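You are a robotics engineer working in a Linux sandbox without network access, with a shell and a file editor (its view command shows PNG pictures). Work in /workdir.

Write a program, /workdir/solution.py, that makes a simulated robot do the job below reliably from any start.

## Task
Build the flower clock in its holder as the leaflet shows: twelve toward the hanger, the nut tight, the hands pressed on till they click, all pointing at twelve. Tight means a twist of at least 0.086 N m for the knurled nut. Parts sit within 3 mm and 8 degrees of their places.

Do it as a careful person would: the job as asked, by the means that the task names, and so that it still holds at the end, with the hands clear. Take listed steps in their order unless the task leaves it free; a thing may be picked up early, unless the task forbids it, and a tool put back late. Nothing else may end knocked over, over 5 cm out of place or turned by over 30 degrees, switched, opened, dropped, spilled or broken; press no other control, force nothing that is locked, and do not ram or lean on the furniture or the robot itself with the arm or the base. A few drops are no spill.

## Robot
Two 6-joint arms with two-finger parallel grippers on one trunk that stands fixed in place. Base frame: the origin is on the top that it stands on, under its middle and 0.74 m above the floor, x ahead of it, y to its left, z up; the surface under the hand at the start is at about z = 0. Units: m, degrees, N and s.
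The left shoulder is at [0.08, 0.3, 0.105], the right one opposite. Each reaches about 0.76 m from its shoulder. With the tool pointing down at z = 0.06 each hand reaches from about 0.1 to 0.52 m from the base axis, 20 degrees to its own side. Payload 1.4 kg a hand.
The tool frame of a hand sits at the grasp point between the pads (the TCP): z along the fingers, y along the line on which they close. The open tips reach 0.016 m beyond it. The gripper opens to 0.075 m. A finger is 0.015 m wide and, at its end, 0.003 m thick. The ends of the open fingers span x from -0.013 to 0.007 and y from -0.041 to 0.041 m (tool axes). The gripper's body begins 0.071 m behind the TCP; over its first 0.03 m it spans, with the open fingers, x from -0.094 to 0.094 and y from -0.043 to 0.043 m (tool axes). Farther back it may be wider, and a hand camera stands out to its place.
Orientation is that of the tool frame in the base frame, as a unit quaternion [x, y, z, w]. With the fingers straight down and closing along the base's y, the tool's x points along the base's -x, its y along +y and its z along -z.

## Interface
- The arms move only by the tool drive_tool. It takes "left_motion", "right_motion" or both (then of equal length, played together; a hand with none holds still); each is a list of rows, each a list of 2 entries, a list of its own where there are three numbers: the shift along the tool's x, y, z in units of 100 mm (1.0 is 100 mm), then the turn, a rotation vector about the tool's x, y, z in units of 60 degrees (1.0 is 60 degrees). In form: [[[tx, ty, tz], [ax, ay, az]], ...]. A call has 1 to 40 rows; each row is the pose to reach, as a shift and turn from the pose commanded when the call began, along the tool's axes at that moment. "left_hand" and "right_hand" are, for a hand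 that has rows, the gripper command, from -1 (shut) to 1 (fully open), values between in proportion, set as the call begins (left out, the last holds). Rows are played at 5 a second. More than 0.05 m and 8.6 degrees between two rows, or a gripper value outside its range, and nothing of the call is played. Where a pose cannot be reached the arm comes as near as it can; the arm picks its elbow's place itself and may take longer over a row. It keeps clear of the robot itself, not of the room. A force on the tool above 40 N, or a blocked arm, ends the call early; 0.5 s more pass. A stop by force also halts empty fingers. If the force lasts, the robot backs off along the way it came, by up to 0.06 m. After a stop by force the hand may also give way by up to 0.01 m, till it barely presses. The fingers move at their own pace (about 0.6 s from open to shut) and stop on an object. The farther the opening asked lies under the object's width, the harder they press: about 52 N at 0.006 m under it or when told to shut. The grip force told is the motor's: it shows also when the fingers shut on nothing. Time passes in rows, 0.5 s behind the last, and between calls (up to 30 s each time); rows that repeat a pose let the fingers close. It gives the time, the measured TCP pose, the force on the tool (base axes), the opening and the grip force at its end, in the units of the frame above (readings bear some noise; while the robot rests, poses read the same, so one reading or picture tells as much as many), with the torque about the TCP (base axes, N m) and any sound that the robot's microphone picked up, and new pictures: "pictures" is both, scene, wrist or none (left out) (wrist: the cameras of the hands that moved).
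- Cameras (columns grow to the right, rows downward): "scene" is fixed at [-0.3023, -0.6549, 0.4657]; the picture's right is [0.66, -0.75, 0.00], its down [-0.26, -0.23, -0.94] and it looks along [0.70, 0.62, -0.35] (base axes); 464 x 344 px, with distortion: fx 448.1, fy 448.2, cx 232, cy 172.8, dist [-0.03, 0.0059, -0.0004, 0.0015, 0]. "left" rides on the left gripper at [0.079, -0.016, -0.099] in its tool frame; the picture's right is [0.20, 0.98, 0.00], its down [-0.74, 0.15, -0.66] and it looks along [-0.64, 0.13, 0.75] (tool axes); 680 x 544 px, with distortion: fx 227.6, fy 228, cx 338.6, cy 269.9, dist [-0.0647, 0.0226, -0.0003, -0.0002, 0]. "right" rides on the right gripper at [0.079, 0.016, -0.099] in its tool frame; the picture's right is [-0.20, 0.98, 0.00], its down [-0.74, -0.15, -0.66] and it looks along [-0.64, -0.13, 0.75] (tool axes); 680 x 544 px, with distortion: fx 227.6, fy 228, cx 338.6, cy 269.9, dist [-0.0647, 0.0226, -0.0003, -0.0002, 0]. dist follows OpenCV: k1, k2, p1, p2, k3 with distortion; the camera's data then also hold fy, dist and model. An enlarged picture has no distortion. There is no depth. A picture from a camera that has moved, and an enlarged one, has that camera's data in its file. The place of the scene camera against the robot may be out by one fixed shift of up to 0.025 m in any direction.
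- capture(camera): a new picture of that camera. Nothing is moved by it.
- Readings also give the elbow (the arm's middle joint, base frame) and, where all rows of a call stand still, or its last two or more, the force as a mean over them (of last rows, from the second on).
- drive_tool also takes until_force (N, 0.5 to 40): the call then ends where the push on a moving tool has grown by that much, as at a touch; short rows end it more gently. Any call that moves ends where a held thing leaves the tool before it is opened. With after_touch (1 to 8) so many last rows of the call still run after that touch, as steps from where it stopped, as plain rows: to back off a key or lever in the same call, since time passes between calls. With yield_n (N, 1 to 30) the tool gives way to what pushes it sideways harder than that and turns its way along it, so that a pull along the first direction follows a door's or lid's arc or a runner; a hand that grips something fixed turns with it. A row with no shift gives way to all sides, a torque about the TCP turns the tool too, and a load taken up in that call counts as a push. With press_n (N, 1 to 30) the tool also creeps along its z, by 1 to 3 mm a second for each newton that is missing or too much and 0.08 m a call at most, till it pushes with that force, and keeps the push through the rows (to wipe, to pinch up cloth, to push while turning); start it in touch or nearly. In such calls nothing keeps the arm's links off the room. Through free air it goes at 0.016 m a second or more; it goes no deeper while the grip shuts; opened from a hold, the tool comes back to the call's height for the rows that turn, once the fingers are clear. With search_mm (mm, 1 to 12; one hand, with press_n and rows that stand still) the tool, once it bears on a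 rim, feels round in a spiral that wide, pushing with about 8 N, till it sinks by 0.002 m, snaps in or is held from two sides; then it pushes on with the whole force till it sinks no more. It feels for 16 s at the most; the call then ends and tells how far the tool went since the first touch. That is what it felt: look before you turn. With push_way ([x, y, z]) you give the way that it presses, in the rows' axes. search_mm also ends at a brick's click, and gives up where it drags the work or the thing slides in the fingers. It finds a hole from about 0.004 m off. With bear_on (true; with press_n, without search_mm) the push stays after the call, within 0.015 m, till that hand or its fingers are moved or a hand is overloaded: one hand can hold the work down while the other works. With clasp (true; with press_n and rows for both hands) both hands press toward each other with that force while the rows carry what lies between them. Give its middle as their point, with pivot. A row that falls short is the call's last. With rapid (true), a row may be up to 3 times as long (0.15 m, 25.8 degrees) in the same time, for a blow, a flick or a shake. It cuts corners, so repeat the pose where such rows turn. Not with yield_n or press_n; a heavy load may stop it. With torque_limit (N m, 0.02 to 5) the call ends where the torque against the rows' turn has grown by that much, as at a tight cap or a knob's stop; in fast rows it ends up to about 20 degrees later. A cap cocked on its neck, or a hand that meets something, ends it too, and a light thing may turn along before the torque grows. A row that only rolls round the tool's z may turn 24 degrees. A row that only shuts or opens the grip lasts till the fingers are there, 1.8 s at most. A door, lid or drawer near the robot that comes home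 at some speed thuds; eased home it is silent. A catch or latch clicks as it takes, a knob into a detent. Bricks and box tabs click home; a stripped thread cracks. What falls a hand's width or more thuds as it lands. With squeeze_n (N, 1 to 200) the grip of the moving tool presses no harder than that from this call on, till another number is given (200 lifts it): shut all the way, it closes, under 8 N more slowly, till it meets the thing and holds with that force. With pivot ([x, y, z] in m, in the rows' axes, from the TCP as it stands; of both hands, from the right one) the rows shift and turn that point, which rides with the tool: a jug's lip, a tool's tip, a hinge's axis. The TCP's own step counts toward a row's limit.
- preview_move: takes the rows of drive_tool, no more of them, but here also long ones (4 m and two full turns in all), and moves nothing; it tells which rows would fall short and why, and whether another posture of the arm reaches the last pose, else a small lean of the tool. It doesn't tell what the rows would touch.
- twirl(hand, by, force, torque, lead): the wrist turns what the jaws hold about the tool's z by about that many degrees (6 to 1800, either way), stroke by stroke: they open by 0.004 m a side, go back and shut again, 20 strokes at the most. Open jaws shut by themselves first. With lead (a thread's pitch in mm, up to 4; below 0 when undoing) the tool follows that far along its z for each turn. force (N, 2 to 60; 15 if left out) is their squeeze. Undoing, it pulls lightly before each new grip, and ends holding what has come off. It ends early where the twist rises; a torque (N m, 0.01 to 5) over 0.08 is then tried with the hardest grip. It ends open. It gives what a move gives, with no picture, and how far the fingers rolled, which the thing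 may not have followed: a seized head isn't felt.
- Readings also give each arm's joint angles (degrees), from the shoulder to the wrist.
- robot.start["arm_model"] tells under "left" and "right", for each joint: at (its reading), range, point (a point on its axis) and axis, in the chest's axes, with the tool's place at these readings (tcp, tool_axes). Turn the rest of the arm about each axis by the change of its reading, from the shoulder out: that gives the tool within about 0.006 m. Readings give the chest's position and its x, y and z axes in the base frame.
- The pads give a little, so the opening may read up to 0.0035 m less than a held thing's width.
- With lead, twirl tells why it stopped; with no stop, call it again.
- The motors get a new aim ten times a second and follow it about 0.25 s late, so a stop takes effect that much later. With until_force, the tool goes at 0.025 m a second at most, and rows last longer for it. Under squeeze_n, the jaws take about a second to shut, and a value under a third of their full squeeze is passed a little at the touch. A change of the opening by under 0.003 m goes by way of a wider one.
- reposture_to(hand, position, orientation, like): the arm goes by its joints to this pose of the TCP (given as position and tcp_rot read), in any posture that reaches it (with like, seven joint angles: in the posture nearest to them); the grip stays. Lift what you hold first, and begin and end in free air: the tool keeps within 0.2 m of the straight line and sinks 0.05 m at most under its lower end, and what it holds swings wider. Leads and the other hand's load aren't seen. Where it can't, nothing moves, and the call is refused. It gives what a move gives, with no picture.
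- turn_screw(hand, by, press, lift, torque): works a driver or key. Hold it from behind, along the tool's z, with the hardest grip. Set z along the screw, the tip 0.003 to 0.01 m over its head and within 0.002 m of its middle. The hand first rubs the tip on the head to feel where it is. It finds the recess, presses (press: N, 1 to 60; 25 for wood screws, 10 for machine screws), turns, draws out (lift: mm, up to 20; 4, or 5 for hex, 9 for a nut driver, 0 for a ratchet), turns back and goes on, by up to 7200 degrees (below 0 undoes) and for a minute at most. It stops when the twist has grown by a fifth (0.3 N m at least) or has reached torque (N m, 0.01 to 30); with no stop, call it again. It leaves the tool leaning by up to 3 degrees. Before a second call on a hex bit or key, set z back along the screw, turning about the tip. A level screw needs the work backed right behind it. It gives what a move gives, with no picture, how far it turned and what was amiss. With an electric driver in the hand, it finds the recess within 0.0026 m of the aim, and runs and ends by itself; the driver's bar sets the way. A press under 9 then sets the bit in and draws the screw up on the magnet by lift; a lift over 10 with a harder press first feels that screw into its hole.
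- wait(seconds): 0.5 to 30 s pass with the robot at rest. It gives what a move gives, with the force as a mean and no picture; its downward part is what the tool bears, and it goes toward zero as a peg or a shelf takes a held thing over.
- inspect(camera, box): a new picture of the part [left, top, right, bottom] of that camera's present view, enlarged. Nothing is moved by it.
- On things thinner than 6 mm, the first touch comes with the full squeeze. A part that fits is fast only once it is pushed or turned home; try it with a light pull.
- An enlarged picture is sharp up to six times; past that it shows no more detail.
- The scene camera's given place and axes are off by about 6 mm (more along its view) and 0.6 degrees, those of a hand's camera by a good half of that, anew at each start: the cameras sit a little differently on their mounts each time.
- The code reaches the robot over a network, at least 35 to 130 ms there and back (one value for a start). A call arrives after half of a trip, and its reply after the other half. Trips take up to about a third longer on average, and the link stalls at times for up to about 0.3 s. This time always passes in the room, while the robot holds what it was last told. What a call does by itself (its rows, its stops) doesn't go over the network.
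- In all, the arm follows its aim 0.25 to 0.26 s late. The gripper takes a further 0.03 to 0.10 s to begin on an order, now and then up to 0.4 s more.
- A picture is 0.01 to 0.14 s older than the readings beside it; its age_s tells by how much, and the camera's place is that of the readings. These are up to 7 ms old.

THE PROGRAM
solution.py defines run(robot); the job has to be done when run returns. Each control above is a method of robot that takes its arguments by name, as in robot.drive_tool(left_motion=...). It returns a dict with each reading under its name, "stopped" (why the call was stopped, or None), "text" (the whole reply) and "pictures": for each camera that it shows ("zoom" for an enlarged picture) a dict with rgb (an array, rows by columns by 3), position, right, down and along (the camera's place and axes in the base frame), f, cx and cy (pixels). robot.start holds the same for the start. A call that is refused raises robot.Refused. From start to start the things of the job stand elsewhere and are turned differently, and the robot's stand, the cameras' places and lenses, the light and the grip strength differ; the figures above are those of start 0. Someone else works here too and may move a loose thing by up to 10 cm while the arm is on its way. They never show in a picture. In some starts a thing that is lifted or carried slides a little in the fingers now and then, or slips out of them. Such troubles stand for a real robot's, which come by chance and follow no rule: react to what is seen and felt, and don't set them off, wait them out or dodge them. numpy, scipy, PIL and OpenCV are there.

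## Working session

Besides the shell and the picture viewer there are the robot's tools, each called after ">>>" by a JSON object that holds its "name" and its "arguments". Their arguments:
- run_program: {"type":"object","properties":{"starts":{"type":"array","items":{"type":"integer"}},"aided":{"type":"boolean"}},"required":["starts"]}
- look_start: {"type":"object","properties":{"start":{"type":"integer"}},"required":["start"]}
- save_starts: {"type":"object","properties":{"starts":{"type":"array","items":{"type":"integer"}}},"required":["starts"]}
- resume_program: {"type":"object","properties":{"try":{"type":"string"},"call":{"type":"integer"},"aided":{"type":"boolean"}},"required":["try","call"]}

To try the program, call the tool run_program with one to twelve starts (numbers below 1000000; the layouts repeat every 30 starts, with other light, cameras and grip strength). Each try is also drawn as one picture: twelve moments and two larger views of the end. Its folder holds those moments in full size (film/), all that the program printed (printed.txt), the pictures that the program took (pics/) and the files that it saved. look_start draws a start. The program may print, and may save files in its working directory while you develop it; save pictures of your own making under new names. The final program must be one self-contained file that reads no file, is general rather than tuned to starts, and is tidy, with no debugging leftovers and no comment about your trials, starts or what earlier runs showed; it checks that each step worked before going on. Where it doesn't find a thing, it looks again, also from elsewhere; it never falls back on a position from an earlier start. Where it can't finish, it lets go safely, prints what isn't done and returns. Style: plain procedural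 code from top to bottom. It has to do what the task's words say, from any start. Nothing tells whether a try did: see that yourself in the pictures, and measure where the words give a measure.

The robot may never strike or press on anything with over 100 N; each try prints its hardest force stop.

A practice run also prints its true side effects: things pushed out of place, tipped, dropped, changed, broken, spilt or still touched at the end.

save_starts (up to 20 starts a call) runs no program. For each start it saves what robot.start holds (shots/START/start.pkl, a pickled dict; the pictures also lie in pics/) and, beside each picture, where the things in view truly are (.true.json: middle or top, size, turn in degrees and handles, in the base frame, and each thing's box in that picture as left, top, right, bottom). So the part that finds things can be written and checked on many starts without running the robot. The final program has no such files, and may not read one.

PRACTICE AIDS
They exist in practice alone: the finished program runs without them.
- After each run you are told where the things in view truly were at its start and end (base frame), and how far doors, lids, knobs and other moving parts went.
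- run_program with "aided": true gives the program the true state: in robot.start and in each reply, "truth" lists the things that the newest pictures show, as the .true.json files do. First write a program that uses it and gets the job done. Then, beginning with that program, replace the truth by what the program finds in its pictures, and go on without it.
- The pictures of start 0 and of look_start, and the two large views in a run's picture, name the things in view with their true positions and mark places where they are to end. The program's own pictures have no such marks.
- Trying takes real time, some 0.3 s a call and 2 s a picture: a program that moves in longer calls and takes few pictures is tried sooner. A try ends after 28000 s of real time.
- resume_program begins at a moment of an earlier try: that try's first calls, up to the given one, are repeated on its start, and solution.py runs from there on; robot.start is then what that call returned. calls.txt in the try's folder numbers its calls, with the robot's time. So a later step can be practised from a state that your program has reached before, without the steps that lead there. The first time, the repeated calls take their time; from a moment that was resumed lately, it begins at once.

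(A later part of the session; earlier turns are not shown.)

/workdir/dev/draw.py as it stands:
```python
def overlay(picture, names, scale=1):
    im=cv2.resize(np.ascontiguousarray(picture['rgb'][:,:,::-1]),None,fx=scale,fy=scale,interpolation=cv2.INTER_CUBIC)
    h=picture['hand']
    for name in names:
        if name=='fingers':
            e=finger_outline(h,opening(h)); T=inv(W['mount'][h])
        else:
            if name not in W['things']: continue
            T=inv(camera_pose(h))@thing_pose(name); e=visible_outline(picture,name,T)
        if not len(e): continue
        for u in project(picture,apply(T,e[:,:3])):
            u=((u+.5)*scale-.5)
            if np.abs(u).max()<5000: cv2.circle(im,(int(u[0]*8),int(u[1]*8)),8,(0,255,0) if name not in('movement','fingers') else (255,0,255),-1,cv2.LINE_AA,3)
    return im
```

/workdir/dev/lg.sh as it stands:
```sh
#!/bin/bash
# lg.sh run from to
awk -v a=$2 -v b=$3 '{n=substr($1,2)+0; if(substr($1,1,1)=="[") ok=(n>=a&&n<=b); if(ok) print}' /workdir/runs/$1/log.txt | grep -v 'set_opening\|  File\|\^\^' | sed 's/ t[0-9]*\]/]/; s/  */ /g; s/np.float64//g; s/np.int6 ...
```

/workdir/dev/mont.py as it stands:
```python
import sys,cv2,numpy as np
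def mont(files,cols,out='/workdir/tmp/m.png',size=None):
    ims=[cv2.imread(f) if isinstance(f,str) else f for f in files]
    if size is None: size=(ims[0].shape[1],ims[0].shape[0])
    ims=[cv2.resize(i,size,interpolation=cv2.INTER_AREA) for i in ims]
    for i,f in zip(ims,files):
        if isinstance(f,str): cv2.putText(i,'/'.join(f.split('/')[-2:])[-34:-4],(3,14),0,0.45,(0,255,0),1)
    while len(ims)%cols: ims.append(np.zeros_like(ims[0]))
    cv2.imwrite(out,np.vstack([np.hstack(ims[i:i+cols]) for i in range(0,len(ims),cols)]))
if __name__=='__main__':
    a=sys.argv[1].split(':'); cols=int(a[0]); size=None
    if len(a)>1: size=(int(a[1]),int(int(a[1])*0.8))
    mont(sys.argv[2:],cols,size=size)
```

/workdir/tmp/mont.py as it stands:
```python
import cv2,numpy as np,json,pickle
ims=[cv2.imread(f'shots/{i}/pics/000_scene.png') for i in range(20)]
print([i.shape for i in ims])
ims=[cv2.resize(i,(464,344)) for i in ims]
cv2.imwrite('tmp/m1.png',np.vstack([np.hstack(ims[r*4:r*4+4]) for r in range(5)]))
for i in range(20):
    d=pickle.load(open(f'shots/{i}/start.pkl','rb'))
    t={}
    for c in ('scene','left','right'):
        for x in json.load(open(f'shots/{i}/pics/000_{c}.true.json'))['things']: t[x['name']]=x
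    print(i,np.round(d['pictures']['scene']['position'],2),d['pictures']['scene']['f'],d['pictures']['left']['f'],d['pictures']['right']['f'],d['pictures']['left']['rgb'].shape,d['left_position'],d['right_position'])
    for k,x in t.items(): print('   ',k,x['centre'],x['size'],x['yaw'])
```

```bash
cd /workdir; for r in 62 63 68 65; do echo == $r; grep -n 'STEP\|MISHAP\|UNFINISHED\|TURNED' runs/018_start$r/log.txt | cut -c1-160; done
```

```text
== 62
62:[76 t75] STEP steel hanger xyz[ 0.06 -0.2  56.16] yaw-0.9 tilt0.2 ''
107:[126 t123] STEP rubber gasket xyz[ 0.51  0.28 58.04] yaw-89.9 tilt0.2 ''
152:[182 t176] STEP dial spacer xyz[-0.27 -0.08 59.19] yaw15.0 tilt0.3 ''
203:[256 t279] STEP flowered dial xyz[-0.03 -0.25 67.24] yaw-0.5 tilt0.2 ''
246:[312 t340] STEP brass washer xyz[ 0.08 -0.22 68.65] yaw14.8 tilt0.6 ''
288:[358 t383] STEP knurled nut xyz[-0.18 -0.02 78.21] yaw2.0 tilt1.1 ''
490:[514 t728] STEP screw xyz[-0.    0.02 72.01] yaw0.0 tilt0.0 xyz[ 0.49 -0.49 67.42] yaw0.8 tilt0.3
636:[660 t902] UNFINISHED the hour hand won't sit as it should
637:[660 t902] STEP hour hand xyz[ 0.31 -0.38 80.61] yaw-8.7 tilt0.8 'heard: snap'
== 63
59:[76 t78] STEP steel hanger xyz[ 0.04  0.26 56.51] yaw0.3 tilt0.5 ''
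104:[136 t136] STEP rubber gasket xyz[ 0.    0.04 57.04] yaw-135.0 tilt0.2 ''
152:[198 t194] STEP dial spacer xyz[-0.21  0.05 59.19] yaw-30.2 tilt0.6 ''
212:[287 t302] STEP flowered dial xyz[-0.08 -0.24 66.93] yaw-0.7 tilt0.8 ''
259:[349 t369] STEP brass washer xyz[-0.01 -0.19 68.32] yaw59.9 tilt0.8 ''
304:[391 t414] STEP knurled nut xyz[-0.01 -0.01 76.67] yaw59.5 tilt0.1 ''
495:[535 t750] STEP screw xyz[-0.04  0.02 72.26] yaw-0.0 tilt0.3 xyz[ 0.16 -0.21 67.35] yaw0.8 tilt0.9
647:[698 t992] UNFINISHED the hour hand won't sit as it should
648:[698 t992] STEP hour hand xyz[-0.01  0.09 80.44] yaw25.7 tilt0.2 'heard: snapheard: popheard: snap'
== 68
61:[73 t72] STEP steel hanger xyz[-0.07  0.04 56.13] yaw-0.1 tilt0.1 ''
109:[132 t127] STEP rubber gasket xyz[-0.09 -0.24 57.25] yaw-60.4 tilt0.3 ''
165:[199 t200] STEP dial spacer xyz[-0.66 -0.13 59.84] yaw72.3 tilt0.8 ''
207:[251 t281] STEP flowered dial xyz[-0.14  0.12 67.46] yaw1.3 tilt0.5 ''
250:[309 t340] STEP brass washer xyz[-0.33 -0.24 69.05] yaw14.8 tilt1.2 ''
292:[367 t391] STEP knurled nut xyz[-0.33  0.29 76.97] yaw24.7 tilt0.7 ''
457:[483 t705] STEP screw xyz[ 0.04  0.05 71.88] yaw0.0 tilt0.1 xyz[ 0.59  0.07 67.34] yaw-3.2 tilt0.5
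605:[625 t898] UNFINISHED the hour hand won't sit as it should
606:[625 t898] STEP hour hand xyz[ 0.02 -0.02 80.3 ] yaw-22.0 tilt0.6 'heard: snap'
== 65
60:[74 t82] STEP steel hanger xyz[ 0.18  0.22 57.13] yaw0.6 tilt0.6 ''
106:[130 t140] STEP rubber gasket xyz[-0.21  0.05 56.52] yaw-90.0 tilt0.5 ''
151:[182 t196] STEP dial spacer xyz[-0.47 -0.09 59.43] yaw58.9 tilt0.5 ''
194:[239 t291] STEP flowered dial xyz[-0.15 -0.8  67.07] yaw-59.2 tilt0.4 ''
237:[295 t360] STEP brass washer xyz[-0.09 -0.11 68.48] yaw29.8 tilt0.4 ''
279:[347 t410] STEP knurled nut xyz[-0.49 -0.04 77.16] yaw47.1 tilt0.9 ''
480:[492 t761] STEP screw xyz[ 0.   -0.01 71.16] yaw-0.0 tilt0.0 xyz[ 0.59  0.07 67.51] yaw-0.5 tilt0.5
524:[545 t812] STEP hour hand xyz[ 0.17 -0.15 80.19] yaw-0.1 tilt0.6 'heard: snap'
567:[593 t861] STEP minute hand xyz[ 0.1  -0.29 85.3 ] yaw-0.6 tilt0.4 'heard: snap'
760:[818 t1102] UNFINISHED the second hand won't sit as it should
761:[818 t1102] STEP second hand xyz[ 0.1  -0.05 90.53] yaw8.2 tilt0.7 'heard: snap'
```

```bash
cd /workdir; dev/lg.sh 018_start62 514 610 230
```

```text
[514] pic 513 l x1.0 H+78 M-32 hB-42 dial+96 nut+56
[514] pic 514 l x5.9 M+73 nut+88
[514] study L nut -> True 
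[514] STEP screw xyz[-0. 0.02 72.01] yaw0.0 tilt0.0 xyz[ 0.49 -0.49 67.42] yaw0.8 tilt0.3
[514] TRUTH nut: c[355. 40. 74.] z[0.07, 0.078] yaw-107.0 tilt0 | dial: c[355. 40. 68.] z[0.068, 0.069] yaw-89.0 tilt0 
[515] === CHECKPOINT tight call 515 real 1815s
[515] choose_top_grip hour hand -> R lean20 yaw0 
[521] travel L -> 
[524] travel R -> 
[526] pic 525 r x1.0 hB+97 dial-0 hour+95
[526] pic 526 r x4.9 hour+99
[526] study R hour hand -> True 
[527] move R -> miss[-1.64 -1.51 -2.87] rot[ 0.24 0.7 -0.04] 
[529] pic 528 r x1.0 hB+98 dial-0 hour+92
[529] pic 529 r x4.5 hour+97
[529] study R hour hand -> True 
[530] move R -> miss[-0.19 -0.02 -0.86] rot[0.56 0.58 0.3 ] 
[531] pic 531 r x4.4 hour+96
[531] study R hour hand -> True 
[531] trim R -> True miss[-0.56 -0.36 0.15] 
[534] pic 534 r x4.4 hour+92
[534] study R hour hand -> True 
[535] move R -> miss[-1.09 -0.59 -0.77] rot[0.04 0.11 0.11] hour xyz[ -47.17 -281.56 38.67] yaw-21.9 tilt0.2 inhand[ 0.24 0.1 17.93] spin-1 w10.9
[535] lift R -> hour xyz[ -47.17 -281.56 38.67] yaw-21.9 tilt0.2 inhand[ 0.24 0.1 17.93] spin-1 w10.9
[539] travel R -> hour xyz[ -2.43 2.87 106.94] yaw0.6 tilt2.8 inhand[ 0.24 0.1 17.93] spin-1 w10.9
[541] pic 540 r x1.0 H+79 M-45 dB+98 hB-46 dial+92
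[541] pic 541 r x4.6 M-5 hour+52/52/54/87
[541] study_shaft R hour hand -> True hour xyz[ -2.89 4.38 107.84] yaw14.8 tilt3.5 inhand[ 0.27 0.06 17.72] spin13 w10.9
[544] pic 543 r x1.0 H+71 M-18 dB+84 hB+63 dial+93
[544] pic 544 r x4.6 M+91 hour+87
[544] study_shaft R hour hand -> True hour xyz[ -3.09 1.78 107.75] yaw0.7 tilt2.9 inhand[ 0.28 0.05 17.69] spin13 w10.9
[547] trim R -> True miss[-0.4 -0.39 0.88] hour xyz[ -0.46 -0.51 108.63] yaw0.6 tilt3.3 inhand[ 0.28 0.05 17.69] spin13 w10.9
[552] sink R -> True dz-3.0 lag[-0.05 1.02 -0.13 0.09 -0.09 -0.02] hour xyz[-0.56 -0.86 86.53] yaw0.7 tilt1.6 inhand[ 0.28 0.05 17.69] spin13 w10.9
[554] pic 553 r x1.0 H+69 hB+65 dial+88
[554] pic 554 r x4.4 hour+93
[554] study_shaft R hour hand -> True hour xyz[ 0.29 -1.41 86.63] yaw0.6 tilt1.7 inhand[ 0.3 0.05 17.65] spin13 w10.9
[556] trim R -> True miss[-0.29 -0.06 0.3 ] hour xyz[-0.24 -0.01 86.92] yaw0.6 tilt1.4 inhand[ 0.3 0.05 17.65] spin13 w10.9
[560] CALL drive_tool ['heard: snap']
[560] sink R -> True dz-1.3 lag[ 0.02 1.11 0.02 -0.02 -0. 0.01] hour xyz[-0.2 -0.43 80.71] yaw0.6 tilt1.5 inhand[ 0.3 0.05 17.65] spin13 w10.9
[563] move R -> miss[-0.16 -0.17 1.86] rot[-0.02 -0. -0.11] 
[563] lift R -> 
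[565] pic 564 r x1.0 H+86 M-36 dB+82 hB+64 dial+84 hour+90
[565] pic 565 r x4.8 M-7 hour+99
[565] study R hour hand -> True 
[565] let_go R hour hand -> xyz[ 0.33 0.06 80.09] yaw-11.4 tilt0.4 
[565] TRUTH hour hand: c[369. 38. 82.] z[0.08, 0.085] yaw-102.0 tilt0 
[565] choose_top_grip hour hand -> L lean10 yaw0 
[571] travel R -> 
[574] travel L -> 
[576] pic 575 l x1.0 H+74 M-21 dB+94 hB-50 dial+60 hour+89
[576] pic 576 l x5.1 M-7 hour+21/88
[576] study L hour hand -> True 
[577] move L -> miss[-2.19 1.08 -2.12] rot[-0.29 0.67 0.33] 
[579] pic 578 l x1.0 H+85 M-6 dB+86 hB-42 dial+59 hour-23
[579] pic 579 l x4.6 M-17 hour+23/98
[579] study L hour hand -> True 
[580] move L -> miss[-0. -0.97 -2.18] rot[ 0.01 0.32 -0.01] 
[581] pic 581 l x4.4 M+79 hour+92
[581] study L hour hand -> True 
[582] trim L -> True miss[0.69 0.21 0.08] 
[585] pic 585 l x4.4 M-7 hour+92
[585] study L hour hand -> True 
[586] move L -> miss[-0.7 0.02 -0.27] rot[ 0.02 -0.12 0.23] hour xyz[-0.66 0.01 79.73] yaw0.5 tilt0.1 inhand[ 0.42 0.33 18.05] spin0 w11.0
[589] move L -> miss[-0.68 -0.13 -1.32] rot[ 0.11 0. -0.01] 
[589] lift L -> 
[591] pic 590 l x1.0 H+70 M-21 dB+93 hB-37 dial+72 hour+92
[591] pic 591 l x4.8 M-29 hour+100
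[591] study L hour hand -> True 
[591] let_go L hour hand -> xyz[ 0.26 -0.45 80.41] yaw-9.6 tilt0.5 
[591] TRUTH hour hand: c[368. 38. 82.] z[0.08, 0.085] yaw-101.0 tilt0 
[591] choose_top_grip hour hand -> L lean10 yaw0 
[594] travel L -> 
[596] pic 595 l x1.0 H+67 M-14 dB+97 hB-44 dial+72 hour+92
[596] pic 596 l x5.1 M-29 hour+71/99
[596] study L hour hand -> True 
[597] move L -> miss[-1.35 2.04 -7.11] rot[-0.33 0.74 0.09] 
[599] pic 598 l x1.0 H+66 M-36 dB+90 hB-42 dial+73 hour+60
[599] pic 599 l x4.5 M+75 hour+30/100
[599] study L hour hand -> True 
[600] move L -> miss[-0.85 0.74 -1.85] rot[-0.19 0.51 0.12] 
[601] pic 601 l x4.4 M-14 hour+99
[601] study L hour hand -> True 
[606] trim L -> True miss[-0.03 -0.21 0.52] 
[609] pic 609 l x4.4 M+86 hour+96
[609] study L hour hand -> True 
[610] move L -> miss[ 0.1 -0.46 0.2 ] rot[-0.07 -0.29 0.01] hour xyz[ 0.2 -0.43 80.22] yaw0.9 tilt0.3 inhand[ 0.77 0.31 18.74] spin0 w11.0
```

```bash
cd /workdir; cat src/d_motion.py; cat dev/hooks.py
```

```text
# ---------------------------------------------------------------- moving the arms

SHOULDER = 1
SHOULDER_STIFFNESS = 1.4  # N m for a degree
SMALLEST_STEP = np.array([0.1, 0.2, 0.2, 0.12, 0.1, 0.15])  # what a sticking joint can be moved by


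def start_arms():
    W["command"] = {hand: read_joints(hand) for hand in SIDE}
    W["drag"] = {hand: np.array([0.4, 1.0, 0.55, 0.7, 0.7, 0.85]) for hand in SIDE}


def grip_command(width):
    return float(np.clip(2 * width / FULL_OPENING - 1, -1, 1))


def as_rows(hand, path):
    """The robot's rows for joint angles; a turn counts on past 180 degrees."""
    back, rows, turn = inv(forward(hand, W["command"][hand])), [], np.zeros(3)
    for q in path:
        step = to_vector(back @ forward(hand, q))
        other_way = step[3:] * (1 - 2 * np.pi / max(np.linalg.norm(step[3:]), 1e-9))
        turn = min(step[3:], other_way, key=lambda t: np.linalg.norm(t - turn))
        rows.append([(step[:3] * 10).tolist(), (turn / DEG / 60).tolist()])
    return {hand + "_motion": rows}


def held_by(hand):
    return next((name for name, thing in W["things"].items() if thing["on"] == hand), None)


def open_for(name):
    return 0.02 if name == DIAL else 2 * RADIUS[name] + 0.014


def holds(hand, name):
    """Whether the fingers stand as far apart as the part is wide."""
    return abs(opening(hand) - (0 if name == DIAL else 2 * RADIUS[name] - MM)) < 3.5 * MM


def lose(name, why, hand=None):
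    """Gives up what was thought of a part's place, and opens the hand that should have held it."""
    W["last place"][name] = thing_pose(name)[:3, 3]
    del W["things"][name]
    if hand:
        set_opening(hand, open_for(name))
    raise Mishap(f"the {name} {why}")


def play(hand, path, width=None, **options):
    """Commands joint angles row by row; gives why the robot stopped early, or None."""
    if width is not None:
        options[hand + "_hand"] = grip_command(width)
    for first in range(0, len(path), 40):
        piece = path[first:first + 40]
        reply = call("drive_tool", **as_rows(hand, piece), **options)
        W["command"][hand] = np.array(piece[-1], float)
        stopped = reply["stopped"] or ("out of reach" if "out of reach" in reply["text"] else None)
        if stopped or "press_n" in options:
            regain(hand)
        load = held_by(hand)
        if load and (not holds(hand, load) or "left the tool" in str(stopped)):
            lose(load, "slipped out of the fingers", hand)
        if stopped:
            return stopped
    return None


def allowed(hand, corners):
    """Whether the robot itself sees nothing against a way."""
    rows = in_rows(hand, corners, 0.04, 10)
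    rows = [rows[i] for i in np.unique(np.linspace(0, len(rows) - 1, 40).round().astype(int))]
    try:
        return "fall short" not in call("preview_move", **as_rows(hand, rows))["text"]
    except W["robot"].Refused:
        return False


def in_rows(hand, corners, step=0.03, turn=7.0):
    """Rows along straight lines in joint space, from the present command through the corners."""
    rows, q = [], W["command"][hand]
    for corner in corners:
        corner = np.clip(corner, LOW + 0.3, HIGH - 0.3)
        poses = [forward(hand, q + (corner - q) * t) for t in np.linspace(0, 1, 7)]
        hops = np.array([to_vector(inv(a) @ b) for a, b in zip(poses, poses[1:])])
        n = 6 * max(np.linalg.norm(hops[:, :3], axis=1).max() / step, np.linalg.norm(hops[:, 3:], axis=1).max() / DEG / turn)
        n = int(np.ceil(max(n, np.abs(corner - q).max() / 10, 1)))
        rows += [q + (corner - q) * (k + 1) / n for k in range(n)]
        q = corner
    return rows


def stand(hand, rows=1, **options):
    return play(hand, [W["command"][hand]] * rows, **options)


def set_opening(hand, width, squeeze=200):
    stand(hand, 4 if squeeze == 200 else 7, width=width, squeeze_n=squeeze)


def regain(hand):
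    """Sets the robot's command to where the arm is, so that both it and this program know it."""
    q = np.clip(read_joints(hand), LOW + 0.5, HIGH - 0.5)
    T = forward(hand, q)
    try:
        call("reposture_to", hand=hand, position=T[:3, 3].tolist(),
             orientation=Rotation.from_matrix(T[:3, :3]).as_quat().tolist(), like=np.insert(q, 2, 0).tolist())
    except W["robot"].Refused:
        if np.abs(W["command"][hand] - q).max() < 3:
            return
    W["command"][hand] = q


def glide(hand, corners, step=0.01, turn=None, **options):
    """Moves through joint readings, each joint's command running ahead by as much as its friction holds it back."""
    q, drag = read_joints(hand), W["drag"][hand]
    path = []
    for corner in corners:
        way = corner - q
        lead = np.where(np.abs(way) > SMALLEST_STEP, np.sign(way) * drag, 0)
        path += [q + lead] * (not path) + [corner + lead]
        q = corner
    start = in_rows(hand, path[:1])
    before, W["command"][hand] = W["command"][hand], start[-1]
    rows = start + in_rows(hand, path[1:], step, turn or min(7.0, 400 * step))
    W["command"][hand] = before
    stopped = play(hand, rows + rows[-1:], **options)
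    lag = (W["command"][hand] - read_joints(hand)) * np.sign(way)
    if not stopped:
        drag += 0.25 * np.where(np.abs(way) > 1, np.clip(lag, 0.2, 1.6) - drag, 0)
    return stopped


def needed_joints(hand, T):
    q = joints_for(hand, T)
    if joint_room(q) < -3:
        raise Unfinished(f"the {hand} arm can't reach where it has to go")
    return np.clip(q, LOW + 1, HIGH - 1)


def move(hand, T, step=0.008, **options):
    """A straight move of the tool to a true pose."""
    here = tool_pose(hand)
    way = to_vector(inv(here) @ T)
    n = int(max(np.linalg.norm(way[:3]) / 0.025, np.linalg.norm(way[3:]) / DEG / 12)) + 1
    corners = [joints_for(hand, here @ to_pose(way * (k + 1) / n)) for k in range(n - 1)]
    return glide(hand, [q for q in corners if joint_room(q) > 0] + [needed_joints(hand, T)], step, **options)


def point_jacobian(hand, q, point):
    """How a point on the tool shifts, and the tool turns, for one degree of each joint."""
    T = forward(hand, q)
    columns = []
    for e in np.eye(6):
        moved = forward(hand, q + 0.01 * e)
        columns.append(np.r_[apply(moved, point) - apply(T, point), to_vector(moved @ inv(T))[3:]] / 0.01)
    return np.stack(columns, 1)


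def fine_joints(hand, point):
    """The three joints that place a point best: the shoulder and the wrist while the tool points down."""
    if tool_pose(hand)[2, 2] < -0.5:
        return [SHOULDER, 3, 4]
    J = point_jacobian(hand, read_joints(hand), point)[:3]
    return max(([0, 2, 3], [0, 2, 4], [0, 3, 4], [2, 3, 4]), key=lambda joints: np.linalg.svd(J[:, joints])[1][-1])


def trim(hand, point, goal, across=0.3 * MM, up=1.0 * MM, tries=14):
    """Brings a point of the tool to a goal with a few joints, while friction holds the others still.

    The shoulder sticks hardest, so its smallest steps are made with short pulses.
    """
    joints, drag = fine_joints(hand, point), W["drag"][hand]
    pulse = 1.8 * drag[SHOULDER]
    for attempt in range(tries + 1):
        q = read_joints(hand)
        miss = goal - apply(tool_pose(hand, q), point)
        level, centred = abs(miss[2]) < up, np.hypot(miss[0], miss[1]) < across
        if level and centred or attempt == tries or np.linalg.norm(miss) > 0.025:
            return level and centred
        J = point_jacobian(hand, q, point)[:3]
        used = [j for j in joints if j != SHOULDER or not level]
        rows = slice(0, len(used))
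        way = np.zeros(6)
        way[used] = np.linalg.lstsq(J[rows][:, used], miss[rows], rcond=None)[0]
        way = np.clip(way, -3, 3)
        moving = np.abs(way) * np.linalg.norm(J, axis=0) > 0.5 * across
        ahead = (W["command"][hand] - q) * np.sign(way)
        lead = np.maximum(0.75 * drag + 0.9 * np.abs(way), np.minimum(ahead, 2 * drag) + 0.6 * np.abs(way) + 0.02)
        command = q + np.where(moving, np.sign(way) * lead, 0)
        if moving[SHOULDER] and abs(way[SHOULDER]) < 0.6:
            command[SHOULDER] = q[SHOULDER]
            kick = command + np.eye(6)[SHOULDER] * np.sign(way[SHOULDER]) * (pulse + 1.2 * abs(way[SHOULDER]))
            play(hand, np.clip([kick, command], LOW + 0.3, HIGH - 0.3))
            gone = (read_joints(hand) - q)[SHOULDER] / way[SHOULDER]
            pulse = np.clip(pulse + (0.17 if gone < 0.3 else -0.2 if gone > 1.5 else 0), 1, 3.2)
        else:
            play(hand, in_rows(hand, [command]))


def ease(hand):
    """Takes the strain off the joints without moving them."""
    play(hand, in_rows(hand, [read_joints(hand)]))


def sink(hand, point, height, push=3.0):
    """Lowers a point of the tool to a height with the shoulder alone; False if it is held up before that."""
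    drag, command = W["drag"][hand][SHOULDER], read_joints(hand)
    for _ in range(12):
        q = read_joints(hand)
        rate = -point_jacobian(hand, q, point)[2, SHOULDER]
        left = (apply(tool_pose(hand, q), point)[2] - height) / rate
        if left * rate < 0.4 * MM:
            return True
        ahead = W["command"][hand][SHOULDER] - q[SHOULDER]
        most = drag + 0.3 + push * rate / DEG / SHOULDER_STIFFNESS
        if ahead > most - 0.05:
            return False
        command[SHOULDER] = q[SHOULDER] + min(max(ahead, 0.8 * drag) + max(0.7 * left, 0.15), most)
        if play(hand, in_rows(hand, [command], 0.006)):
            return False
    return False


def wiggle(hand, point, size):
    """Leads a point of the tool round a widening spiral, while the shoulder keeps its push."""
    q = read_joints(hand)
    joints = [j for j in fine_joints(hand, point) if j != SHOULDER]
    steps = np.linalg.inv(point_jacobian(hand, q, point)[:len(joints), joints])[:, :2]
    q[SHOULDER] = W["command"][hand][SHOULDER]
    rows = np.tile(q, (25, 1))
    for k, a in enumerate(np.arange(24) * 45 + 20):
        out, onward = (steps @ rz(a)[:2, :2]).T
        rows[k, joints] += size * (k + 1) / 24 * out + 0.85 * W["drag"][hand][joints] * np.sign(onward)
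    play(hand, np.clip(rows, LOW + 0.3, HIGH - 0.3))


def swung_up(hand, q, rise):
    """Joint readings at which the shoulder alone has raised the tool."""
    return q + np.eye(6)[SHOULDER] * rise / point_jacobian(hand, q, np.zeros(3))[2, SHOULDER]


def over(hand, T, rise):
    """Joint readings straight above a pose, or else where the shoulder swings the tool up from it."""
    q = joints_for(hand, lifted(T, rise))
    return q if joint_room(q) > 1 else swung_up(hand, needed_joints(hand, T), rise)


def lift(hand, rise, step=0.008):
    if joint_room(joints_for(hand, lifted(tool_pose(hand), rise))) > 1:
        move(hand, lifted(tool_pose(hand), rise), step)
    else:
        glide(hand, [swung_up(hand, read_joints(hand), rise)], step)
# ======== development hooks ========
import pickle, time, os, re, traceback
np.set_printoptions(precision=2,suppress=True,linewidth=220)
exec(open('/workdir/dev/draw.py').read())
DEV={'n':0,'pic':None,'names':[],'k':0,'stage':'','t0':time.time(),'truth':{},'data':[]}
U=np.r_[[1000]*3,[57.296]*3]
LOG=open('log.txt','a')
def log(*a): print(f"[{DEV['n']} t{W['read'].get('t',0):.0f}]",*a,flush=True,file=LOG)
_call=call
def call(control,**k):
    r=_call(control,**k); DEV['n']+=1
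    for t in r.get('truth',[]) or []: DEV['truth'][t['name']]=t
    txt=r.get('text','')
    extra=[l for l in txt.splitlines() if re.search('sound|hear|click|thud|crack|reach|stop|short|clear',l,re.I)]
    if (extra and extra!=['every row is in reach']) or r.get('stopped'): log('CALL',control,[e[:110] for e in extra] or r.get('stopped'))
    return r
def flush_pic():
    p=DEV['pic']
    if p is not None and DEV['names']:
        im=DEV['im']; cv2.putText(im,' '.join(DEV['names']),(3,538),0,.5,(0,255,255),1)
        cv2.imwrite(f"v{DEV['picn']:04d}.jpg",im,[1,88]); log('  pic',DEV['picn'],p['hand'][0],f"x{p['zoom']:.1f}",' '.join(DEV['names']))
    DEV['pic']=None; DEV['names']=[]
_prepared=prepared
def prepared(hand,picture):
    flush_pic(); p=_prepared(hand,picture); DEV['pic']=p; DEV['picn']=DEV['n']; DEV['drawn']=[]
    p['state']=dict(read={k:v for k,v in W['read'].items() if k not in('pictures','text')},x=W['x'].copy(),P=W['P'].astype(np.float64).copy() if DEV.get('keep') else None,things={k:dict(v) for k,v in W['things'].items()},mount=dict(W['mount']))
    if DEV.get('keep'):
        pickle.dump({k:v for k,v in p.items() if k!='image'},open(f"p{DEV['n']:04d}.pkl",'wb'))
    return p
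_sighting=sighting
def sighting(picture,name):
    r=_sighting(picture,name); DEV["shares"].append(r[0].mean()); return r
_see=see
def see(picture,name,*a,**k):
    DEV['shares']=[]; ok=_see(picture,name,*a,**k); sh=DEV['shares']
    if (max(sh)>0 or name in PARTS) and picture is DEV['pic']:
        DEV['names'].append(f"{SHORT(name)}{'+' if ok else '-'}"+'/'.join(f'{s*100:.0f}' for s in (sh if len(sh)<5 else sh[:3]+[max(sh[3:])]))); DEV['drawn'].append(name)
        DEV['im']=overlay(picture,DEV['drawn'])
    return ok
def SHORT(n): return {'dial board':'dB','hands board':'hB','holder':'H','movement':'M'}.get(n) or (n.split()[0 if n in POINTER else 1][:4])
def rel(name,to='movement'):
    T=inv(thing_pose(to))@thing_pose(name); return f"xyz{T[:3,3]*1000} yaw{yaw_of(T):.1f} tilt{tilt_of(T):.1f}"
def status():
    out=[]
    for h in SIDE:
        n=held_by(h)
        if n: out.append(f"{SHORT(n)} {rel(n)} inhand{in_hand(h,n)[:3,3]*1000} spin{np.degrees(np.arcsin(in_hand(h,n)[1,0])):.0f} w{opening(h)*1000:.1f}")
    return ' '.join(out)
def traced(fn,show=lambda a,r:''):
    def f(*a,**k):
        n0=DEV['n']; r=fn(*a,**k); flush_pic()
        log(fn.__name__,*[x for x in a if isinstance(x,str)],f"({DEV['n']-n0} calls)",'->',r if isinstance(r,(bool,np.bool_,str,tuple,float,np.floating)) and 'array' not in str(r) else '',show(a,r),status()); return r
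    f.__name__=fn.__name__
    return f
trim=traced(trim,lambda a,r:f"miss{(apply(tool_pose(a[0]),a[1])-a[2])*1000}")
move=traced(move,lambda a,r:f"miss{(tool_pose(a[0])[:3,3]-a[1][:3,3])*1000} rot{to_vector(inv(a[1])@tool_pose(a[0]))[3:]/DEG}")
sink=traced(sink,lambda a,r:f"dz{(apply(tool_pose(a[0]),a[1])[2]-a[2])*1000:.1f} lag{W['command'][a[0]]-read_joints(a[0])}")
choose_top_grip=traced(choose_top_grip,lambda a,r:r and f"{r[0]} lean{180-tilt_of(r[1]):.0f} yaw{wrap(yaw_of(r[1])+180):.0f}")
choose_turner=traced(choose_turner,lambda a,r:r)
for _n in 'travel lift nut_height choose_side_grip best_placing_ find_loose find_near study_dial find_fixture set_opening study study_shaft search dial_turn nut_stroke swing turn_dial wiggle free_spot set_down'.split():
    if _n in globals(): globals()[_n]=traced(globals()[_n])
let_go=traced(let_go,lambda a,r:rel(a[1]) if a[1] in W['things'] else '')
def checkpoint(tag):
    import json
    flush_pic(); call('wait',seconds=0.5); S={k:v for k,v in W.items() if k!='robot'}
    pickle.dump((S,DEV['n']),open(f'ck_{tag}.pkl','wb')); log('=== CHECKPOINT',tag,'call',DEV['n'],f"real {time.time()-DEV['t0']:.0f}s")
    json.dump([W['read']['t'],list(map(float,W['read']['left_position'])),list(map(float,W['read']['right_position']))],open(f'ck_{tag}.json','w'))
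    print(f"{tag}@{DEV['n']}",end=' ')
def restore(robot,path=None):
    import json,glob
    if path is None:
        r=robot.start; d=lambda v:abs(v[0]-r['t'])*0.001+np.abs(np.array(v[1])-r['left_position']).max()+np.abs(np.array(v[2])-r['right_position']).max()
        path=min(glob.glob('/workdir/runs/*/ck_*.json'),key=lambda f:d(json.load(open(f))))[:-4]+'pkl'
    S,n=pickle.load(open(path,'rb')); W.clear(); W.update(S); W['robot']=robot; DEV['n']=n
    if 'left_position' in robot.start:
        log('restored',path,'drift',*[ (np.array(robot.start[h+'_position'])-W['read'][h+'_position'])*1000 for h in SIDE]); W['read']=robot.start
    return os.path.basename(path)[3:-4]
def guarded(f):
    try: f()
    except Exception as e: flush_pic(); traceback.print_exc(file=LOG); print('EXC',repr(e))
    flush_pic(); LOG.flush()

def tr(*names):
    out=[]
    for n in names:
        t=DEV['truth'].get(n)
        if t: out.append(f"{n}: c{np.array(t['centre'])*1000} z{t['foot_top_z']} yaw{t['yaw']} tilt{t['tilt']} "+str({k:v for k,v in t.items() if k not in('name','centre','size','yaw','tilt','foot_top_z','box')} or ''))
    log('   TRUTH',' | '.join(out))

_play=play
def play(hand,path,*a,**k):
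    q0=read_joints(hand); r=_play(hand,path,*a,**k)
    with open('plays.txt','a') as f: print(DEV['n'],hand,len(path),*np.round(np.r_[q0,read_joints(hand),W['command'][hand],W['read'][hand+'_ft_force'],W['read'][hand+'_moment']],3),file=f)
    return r
```

```bash
cd /workdir; rm -f tmp/m.png; python3 dev/mont.py 3:620 runs/018_start62/v05{34,41,44,54,65,85}.jpg
```

```text
(no output)
```

View /workdir/tmp/m.png

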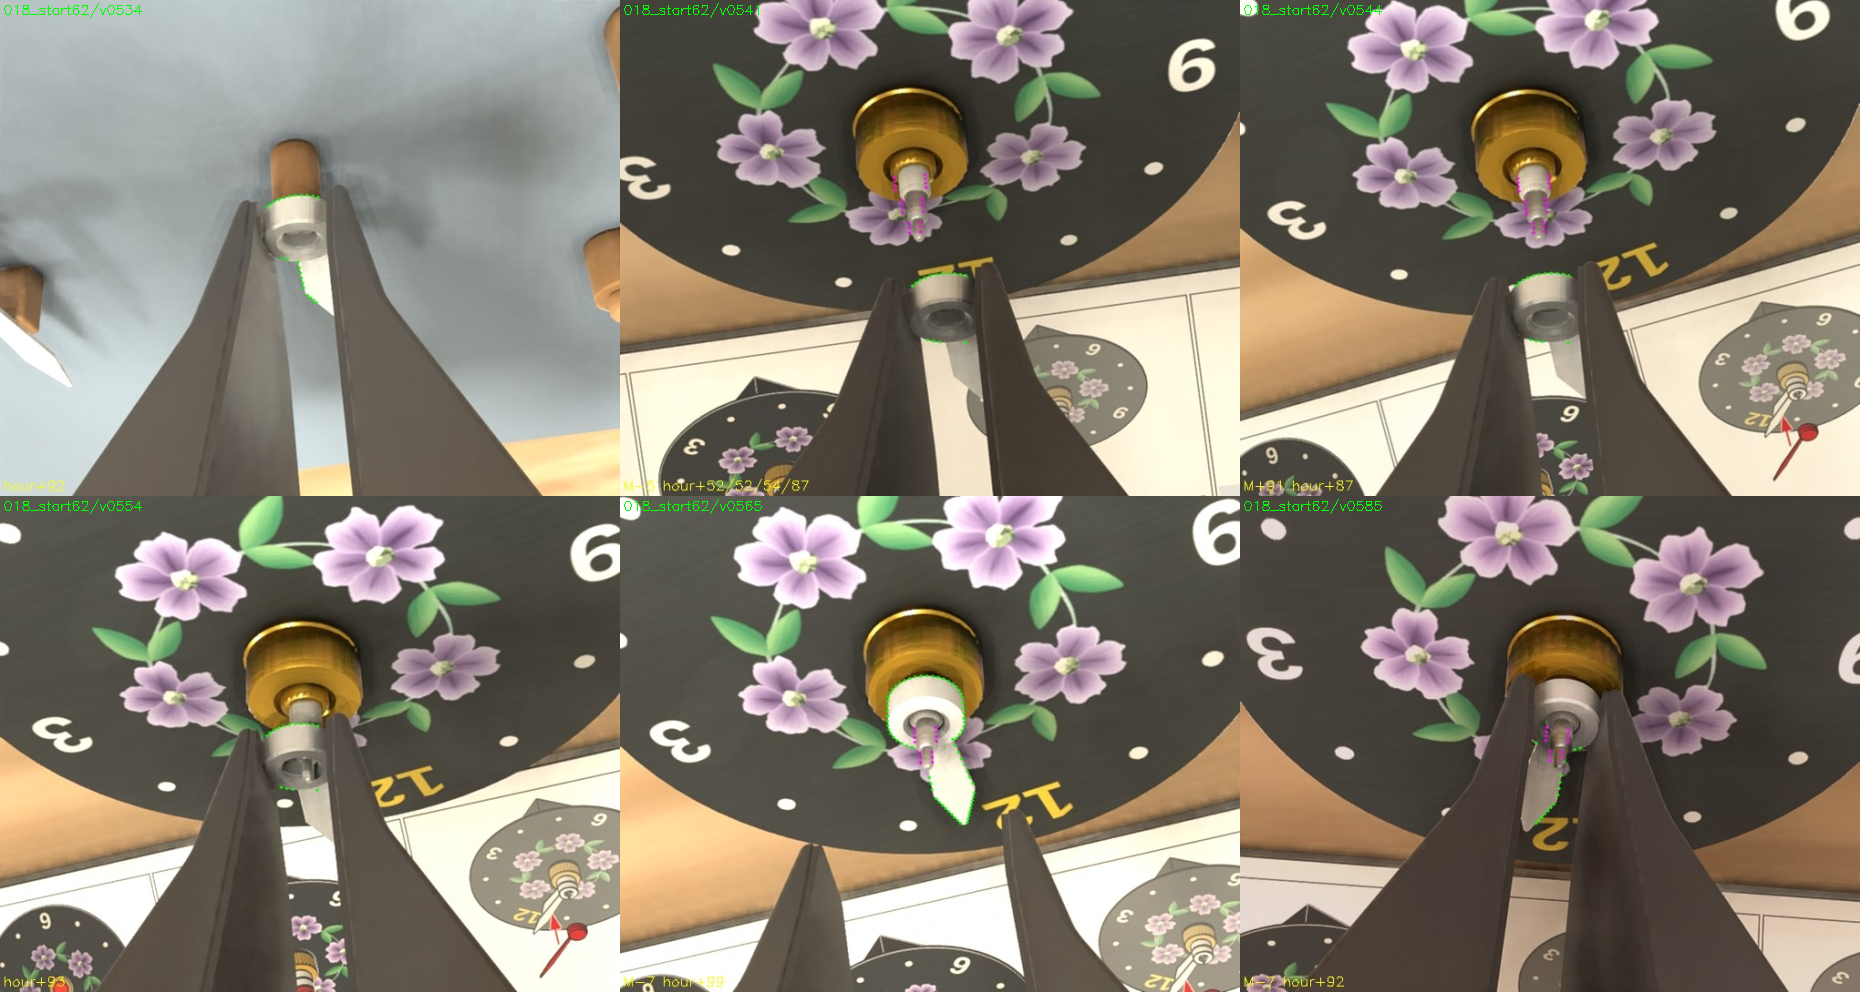

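```bash
cd /workdir; dev/lg.sh 018_start63 536 625 190 | grep -v 'travel\|lift\|x1.0' | head -70; echo; dev/lg.sh 018_start68 484 545 190 | grep -v 'travel\|lift\|x1.0' | head -40
```

```text
[536] === CHECKPOINT tight call 536 real 1872s
[536] choose_top_grip hour hand -> R lean25 yaw0 
[544] pic 544 r x4.8 hour+97
[544] study R hour hand -> True 
[545] move R -> miss[-2.93 -0.69 -3.38] rot[ 0.03 0.7 -0.24] 
[547] pic 547 r x4.4 hour+96
[547] study R hour hand -> True 
[548] move R -> miss[-0.86 -0.54 -2.01] rot[ 0.05 0.72 -0.1 ] 
[549] pic 549 r x4.3 hour+88
[549] study R hour hand -> True 
[551] trim R -> True miss[-0.42 -0.19 0.06] 
[554] pic 554 r x4.3 hour+92
[554] study R hour hand -> True 
[555] move R -> miss[-1.35 -0.68 -0.2 ] rot[-0.06 0.22 0.02] hour xyz[ -43.68 -326.84 39.82] yaw23.0 tilt0.3 inhand[ 1.7 0.01 18.4 ] spin-0 w11.1
[560] pic 560 r x4.5 M-14 hour+46/46/48/88
[560] study_shaft R hour hand -> True hour xyz[ -3.62 5.96 107.44] yaw-40.5 tilt2.8 inhand[ 1.64 -0.02 18.38] spin-42 w11.1
[563] pic 563 r x4.3 M+73 hour+100
[563] study_shaft R hour hand -> True hour xyz[ 0.13 1.31 99.77] yaw0.6 tilt2.2 inhand[ 1.62 -0.02 18.4 ] spin-42 w11.1
[565] trim R -> True miss[-0.68 -0.17 -1.24] hour xyz[-0.78 -0.3 98.52] yaw0.7 tilt1.7 inhand[ 1.62 -0.02 18.4 ] spin-42 w11.1
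[567] sink R -> True dz-0.9 lag[-0.13 1.03 -0.02 0.01 0.06 -0.06] hour xyz[-1.82 0.12 88.63] yaw0.8 tilt0.5 inhand[ 1.62 -0.02 18.4 ] spin-42 w11.1
[569] pic 569 r x4.3 hour+88
[569] study_shaft R hour hand -> True hour xyz[-0.83 -0.43 89.68] yaw0.7 tilt0.7 inhand[ 1.62 -0.04 18.38] spin-42 w11.1
[574] trim R -> False miss[0.5 0.46 0.85] hour xyz[ 0.53 0.51 90.53] yaw0.7 tilt1.1 inhand[ 1.62 -0.04 18.38] spin-42 w11.1
[580] sink R -> True dz-1.4 lag[-0.08 1.55 -0.43 0.28 0.02 0. ] hour xyz[-0.36 0.16 80.56] yaw0.8 tilt0.1 inhand[ 1.62 -0.04 18.38] spin-42 w11.1
[581] pic 581 r x4.2 M+77 hour+100
[581] study_shaft R hour hand -> True hour xyz[-0.21 -0.11 80.54] yaw0.8 tilt0.1 inhand[ 1.62 -0.04 18.38] spin-42 w11.1
[583] CALL drive_tool ['heard: snap']
[584] sink R -> False dz3.7 lag[ 0.08 1.89 0.15 -0.03 0.09 0.05] hour xyz[ 0.36 -0.03 79.66] yaw0.8 tilt0.2 inhand[ 1.62 -0.04 18.38] spin-42 w11.1
[587] move R -> miss[-0.42 -0.29 0.39] rot[-0.03 0. -0.1 ] 
[589] pic 589 r x4.6 M+79 hour+35/33/33/92
[589] study R hour hand -> True 
[589] let_go R hour hand -> xyz[-0.01 0.07 80.69] yaw42.5 tilt0.3 
[589] TRUTH hour hand: c[365. 99. 82.] z[0.08, 0.085] yaw-47.0 tilt0 
[589] choose_top_grip hour hand -> L lean10 yaw0 
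[600] pic 600 l x5.1 M+79 hour+95
[600] study L hour hand -> True 
[601] move L -> miss[-0.39 -0.13 -1.96] rot[-0.62 0.17 0.07] 
[603] pic 603 l x4.6 M+79 hour+95
[603] study L hour hand -> True 
[604] move L -> miss[-0.92 -0.4 -2.25] rot[-0.3 0.12 0.11] 
[605] pic 605 l x4.4 M+71 hour+97
[605] study L hour hand -> True 
[606] trim L -> True miss[ 0.47 -0.46 -0.52] 
[609] pic 609 l x4.4 M-43 hour+92
[609] study L hour hand -> True 
[611] move L -> miss[-0.43 -0.67 0.4 ] rot[ 0.14 0.07 -0.76] hour xyz[-0.46 -0.73 80.4 ] yaw1.0 tilt0.3 inhand[ 1.43 0.48 17.67] spin0 w11.0
[614] move L -> miss[0.23 0.56 0.29] rot[-0.13 -0.11 -0.1 ] 
[616] pic 616 l x4.9 M+57 hour+35/37/38/96
[616] study L hour hand -> True 
[616] let_go L hour hand -> xyz[-0. 0.08 80.54] yaw41.9 tilt0.7 
[616] TRUTH hour hand: c[365. 99. 82.] z[0.08, 0.085] yaw-47.0 tilt0 
[616] choose_top_grip hour hand -> L lean10 yaw0 
[621] pic 621 l x5.2 M+86 hour+100
[621] study L hour hand -> True 
[622] move L -> miss[-1.27 -0.38 -1.05] rot[-0.4 0.09 0.02] 
[624] pic 624 l x4.6 M+86 hour+97
[624] study L hour hand -> True 
[625] move L -> miss[-0.97 -0.11 -0.06] rot[-0.11 0.11 -0.09] 

[484] === CHECKPOINT tight call 484 real 1722s
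[484] choose_top_grip hour hand -> R lean15 yaw0 
[492] pic 492 r x4.7 hour+99
[492] study R hour hand -> True 
[493] move R -> miss[-1.09 -0.25 -0.97] rot[0.14 0.3 0.1 ] 
[495] pic 495 r x4.3 hour+96
[495] study R hour hand -> True 
[496] move R -> miss[-0.23 0.07 -0.62] rot[0.12 0.29 0.15] 
[497] pic 497 r x4.2 hour+95
[497] study R hour hand -> True 
[497] trim R -> True miss[-0.62 0.28 -0.03] 
[500] pic 500 r x4.2 hour+96
[500] study R hour hand -> True 
[501] move R -> miss[-1.48 -1.66 -0.58] rot[ 0.32 0.57 -0.03] hour xyz[ -44.82 -198.51 38.95] yaw2.7 tilt0.8 inhand[-0.93 -0.23 18.51] spin-1 w11.2
[506] pic 506 r x4.4 M+100 hour+54/54/54/94
[506] study_shaft R hour hand -> True hour xyz[ -0.88 -0.85 109.13] yaw19.3 tilt3.1 inhand[-1. -0.2 18.62] spin20 w11.3
[509] pic 509 r x4.3 M+95 hour+94
[509] study_shaft R hour hand -> True hour xyz[ 0.79 0.47 108.3 ] yaw-1.8 tilt2.9 inhand[-1.04 -0.19 18.65] spin20 w11.3
[513] trim R -> True miss[ 0.64 -0.24 0.16] hour xyz[ 0.64 -0.24 108.47] yaw-2.0 tilt2.8 inhand[-1.04 -0.19 18.65] spin20 w11.3
[517] sink R -> True dz-0.9 lag[-0.07 0.89 0.33 -0.1 -0.19 -0.14] hour xyz[ 1.28 0.04 88.64] yaw-2.1 tilt0.2 inhand[-1.04 -0.19 18.65] spin20 w11.3
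[519] pic 519 r x4.2 hour+94
[519] study_shaft R hour hand -> True hour xyz[ 0.55 0.65 88.47] yaw-1.9 tilt0.3 inhand[-1.04 -0.19 18.63] spin20 w11.3
[524] trim R -> False miss[-0.09 0.57 -0.1 ] hour xyz[ 0.02 0.7 88.38] yaw-1.8 tilt0.2 inhand[-1.04 -0.19 18.63] spin20 w11.3
[526] sink R -> True dz-1.6 lag[-0.04 0.67 0.27 -0.19 -0.22 -0.08] hour xyz[ 0.35 0.26 80.43] yaw-1.9 tilt1.1 inhand[-1.04 -0.19 18.63] spin20 w11.3
[527] pic 527 r x4.1 M+86 hour+94
[527] study_shaft R hour hand -> True hour xyz[ 0.16 -0.07 80.44] yaw-1.9 tilt1.1 inhand[-1.03 -0.19 18.63] spin20 w11.3
[530] CALL drive_tool ['heard: snap']
[530] sink R -> False dz3.9 lag[-0.05 1.62 0.09 -0.08 -0.04 -0.05] hour xyz[-0.05 0.1 79.91] yaw-1.8 tilt1.2 inhand[-1.03 -0.19 18.63] spin20 w11.3
[535] pic 535 r x4.5 M+64 hour+54/55/55/99
[535] study R hour hand -> True 
[535] let_go R hour hand -> xyz[ 0.05 -0.02 80.27] yaw-23.0 tilt0.2 
[535] TRUTH hour hand: c[317. 35. 82.] z[0.08, 0.085] yaw-113.0 tilt0 
[535] choose_top_grip hour hand -> L lean10 yaw0 
[543] pic 543 l x5.2 M+71 hour+100
[543] study L hour hand -> True 
[544] move L -> miss[-1.8 0.76 -3.3 ] rot[-0.42 0.71 -0.1 ] 
```

```bash
cd /workdir; dev/lg.sh 018_start65 594 700 190 | grep -v 'travel\|lift\|x1.0' | head -70
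```

```text
[601] pic 601 l x3.9 seco+83/89/92
[601] study L second hand -> True 
[602] move L -> miss[-1.99 2.11 -8.63] rot[-0.35 0.7 0.6 ] 
[604] pic 604 l x3.8 seco+47/74/74/69
[604] study L second hand -> True 
[605] move L -> miss[-0.77 1.94 -6.24] rot[-0.75 0.21 0.76] 
[606] pic 606 l x3.8 seco+32/58/55/67
[606] study L second hand -> True 
[614] trim L -> False miss[-1.55 1.31 -2.51] 
[617] pic 617 l x3.8 seco+78/88
[617] study L second hand -> True 
[618] move L -> miss[ 0.41 0.84 -0.52] rot[-0.28 0.19 0.24] seco xyz[ -6.69 -348.04 39.48] yaw5.8 tilt2.8 inhand[ 2.58 -0.33 17.1 ] spin1 w11.2
[623] pic 623 l x4.3 seco+78/75/85/86
[623] study_shaft L second hand -> True seco xyz[ -4.51 -1.11 108.91] yaw1.1 tilt3.2 inhand[ 2.99 -0.09 17.03] spin3 w11.2
[626] trim L -> True miss[ 0.16 -0.24 4.12] seco xyz[ 0.09 -0.2 113.03] yaw1.8 tilt4.6 inhand[ 2.99 -0.09 17.03] spin3 w11.2
[629] sink L -> True dz-2.0 lag[-0.03 0.7 0.08 -0.19 0.12 0.02] seco xyz[-0.26 -0.37 96.55] yaw1.6 tilt1.6 inhand[ 2.99 -0.09 17.03] spin3 w11.2
[631] pic 631 l x4.3 seco+61/72/79/100
[631] study_shaft L second hand -> True seco xyz[-0.23 1.25 96.6 ] yaw0.8 tilt1.4 inhand[ 3.21 -0.01 16.73] spin2 w11.2
[636] trim L -> False miss[ 0.04 0.51 -0.71] seco xyz[ 0.11 0.47 95.89] yaw0.7 tilt1.0 inhand[ 3.21 -0.01 16.73] spin2 w11.2
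[644] sink L -> True dz0.4 lag[-0.03 1.56 0.11 0.92 -0.43 0.02] seco xyz[ 3.52 -0.22 91.4 ] yaw0.9 tilt1.0 inhand[ 3.21 -0.01 16.73] spin2 w11.3
[645] pic 645 l x4.2 seco+91
[645] study_shaft L second hand -> True seco xyz[ 3.46 -0.21 91.44] yaw0.8 tilt1.0 inhand[ 3.26 0.05 16.6 ] spin1 w11.3
[646] move L -> miss[-0.76 1.17 1.05] rot[ 0. -0.01 -0. ] seco xyz[ 2.68 0.94 107.05] yaw0.8 tilt1.1 inhand[ 3.26 0.05 16.6 ] spin1 w11.2
[648] pic 648 l x4.2 seco+90
[648] study_shaft L second hand -> True seco xyz[ 2.05 -0.46 106.73] yaw0.5 tilt1.0 inhand[ 3.39 0.07 16.43] spin1 w11.2
[651] pic 651 l x4.2 seco+76/76/73/89
[651] study_shaft L second hand -> True seco xyz[ -1.77 0.76 108. ] yaw-0.6 tilt2.7 inhand[ 3.47 0.09 16.32] spin1 w11.2
[657] trim L -> False miss[-0.86 0.44 0.67] seco xyz[ -0.9 0.44 108.67] yaw-0.5 tilt3.1 inhand[ 3.47 0.09 16.32] spin1 w11.2
[659] sink L -> True dz-0.7 lag[-0.01 0.45 0.11 -0.13 -0.11 -0.04] seco xyz[-0.78 0.76 97.85] yaw-0.4 tilt1.0 inhand[ 3.47 0.09 16.32] spin1 w11.2
[661] pic 661 l x4.3 seco+81/80/77/100
[661] study_shaft L second hand -> True seco xyz[-1. 0.99 97.88] yaw-0.5 tilt1.1 inhand[ 3.52 0.08 16.24] spin1 w11.2
[665] trim L -> True miss[ 0.25 -0.23 0.99] seco xyz[ 0.36 -0.29 98.88] yaw-0.7 tilt1.5 inhand[ 3.52 0.08 16.24] spin1 w11.2
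[671] sink L -> True dz0.4 lag[-0.08 1.14 0.12 0.6 -0.15 -0.07] seco xyz[ 2.42 -1.47 91.35] yaw-0.6 tilt0.5 inhand[ 3.52 0.08 16.24] spin1 w11.2
[672] pic 672 l x4.2 seco+90
[672] study_shaft L second hand -> True seco xyz[ 2.44 -1.42 91.37] yaw-0.6 tilt0.6 inhand[ 3.56 0.07 16.15] spin1 w11.2
[673] move L -> miss[-1.35 0.69 -1.33] rot[ 0. 0.04 -0.01] seco xyz[ 1.06 -0.77 104.67] yaw-0.6 tilt0.5 inhand[ 3.56 0.07 16.15] spin1 w11.2
[675] pic 675 l x4.2 seco+81/80/82/100
[675] study_shaft L second hand -> True seco xyz[ 1.07 0. 104.28] yaw-0.6 tilt0.5 inhand[ 3.65 0.05 16.04] spin1 w11.2
[676] trim L -> True miss[-0.2 -0.26 -0.66] seco xyz[ -0.12 -0.31 103.62] yaw-0.8 tilt0.5 inhand[ 3.65 0.05 16.04] spin1 w11.2
[677] sink L -> True dz-0.1 lag[-0.03 0.57 0.03 -0.18 0.03 0.05] seco xyz[-0.69 -0.17 98.43] yaw-0.9 tilt1.4 inhand[ 3.65 0.05 16.04] spin1 w11.2
[679] pic 679 l x4.3 seco+95
[679] study_shaft L second hand -> True seco xyz[-0.54 -0.21 98.67] yaw-0.8 tilt1.2 inhand[ 3.69 0.05 15.99] spin1 w11.2
[681] trim L -> True miss[-0.15 -0.16 0.02] seco xyz[-0.03 -0.23 98.68] yaw-0.8 tilt1.1 inhand[ 3.69 0.05 15.99] spin1 w11.2
[691] sink L (10 calls) -> True dz0.1 lag[-0.12 1.54 0.26 0.56 -0.37 -0.05] seco xyz[ 2.64 -1.25 91.06] yaw-0.6 tilt2.4 inhand[ 3.69 0.05 15.99] spin1 w11.2
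[692] pic 692 l x4.2 seco+95
[692] study_shaft L second hand -> True seco xyz[ 2.65 -1.27 91.11] yaw-0.5 tilt2.5 inhand[ 3.68 0.05 15.92] spin1 w11.2
[693] move L -> miss[-0.67 0.08 -1.1 ] rot[0.09 0.14 0.21] seco xyz[ 1.95 -1.22 104.88] yaw-0.7 tilt2.7 inhand[ 3.68 0.05 15.92] spin1 w11.2
[695] pic 695 l x4.2 seco+95
[695] study_shaft L second hand -> True seco xyz[ 1.69 -0.72 104.75] yaw-0.7 tilt2.7 inhand[ 3.76 0.03 15.85] spin1 w11.2
[698] pic 698 l x4.2 seco+86
[698] study_shaft L second hand -> True seco xyz[ -1.03 0.02 107.23] yaw-0.1 tilt2.6 inhand[ 3.78 0.03 15.83] spin1 w11.2
```

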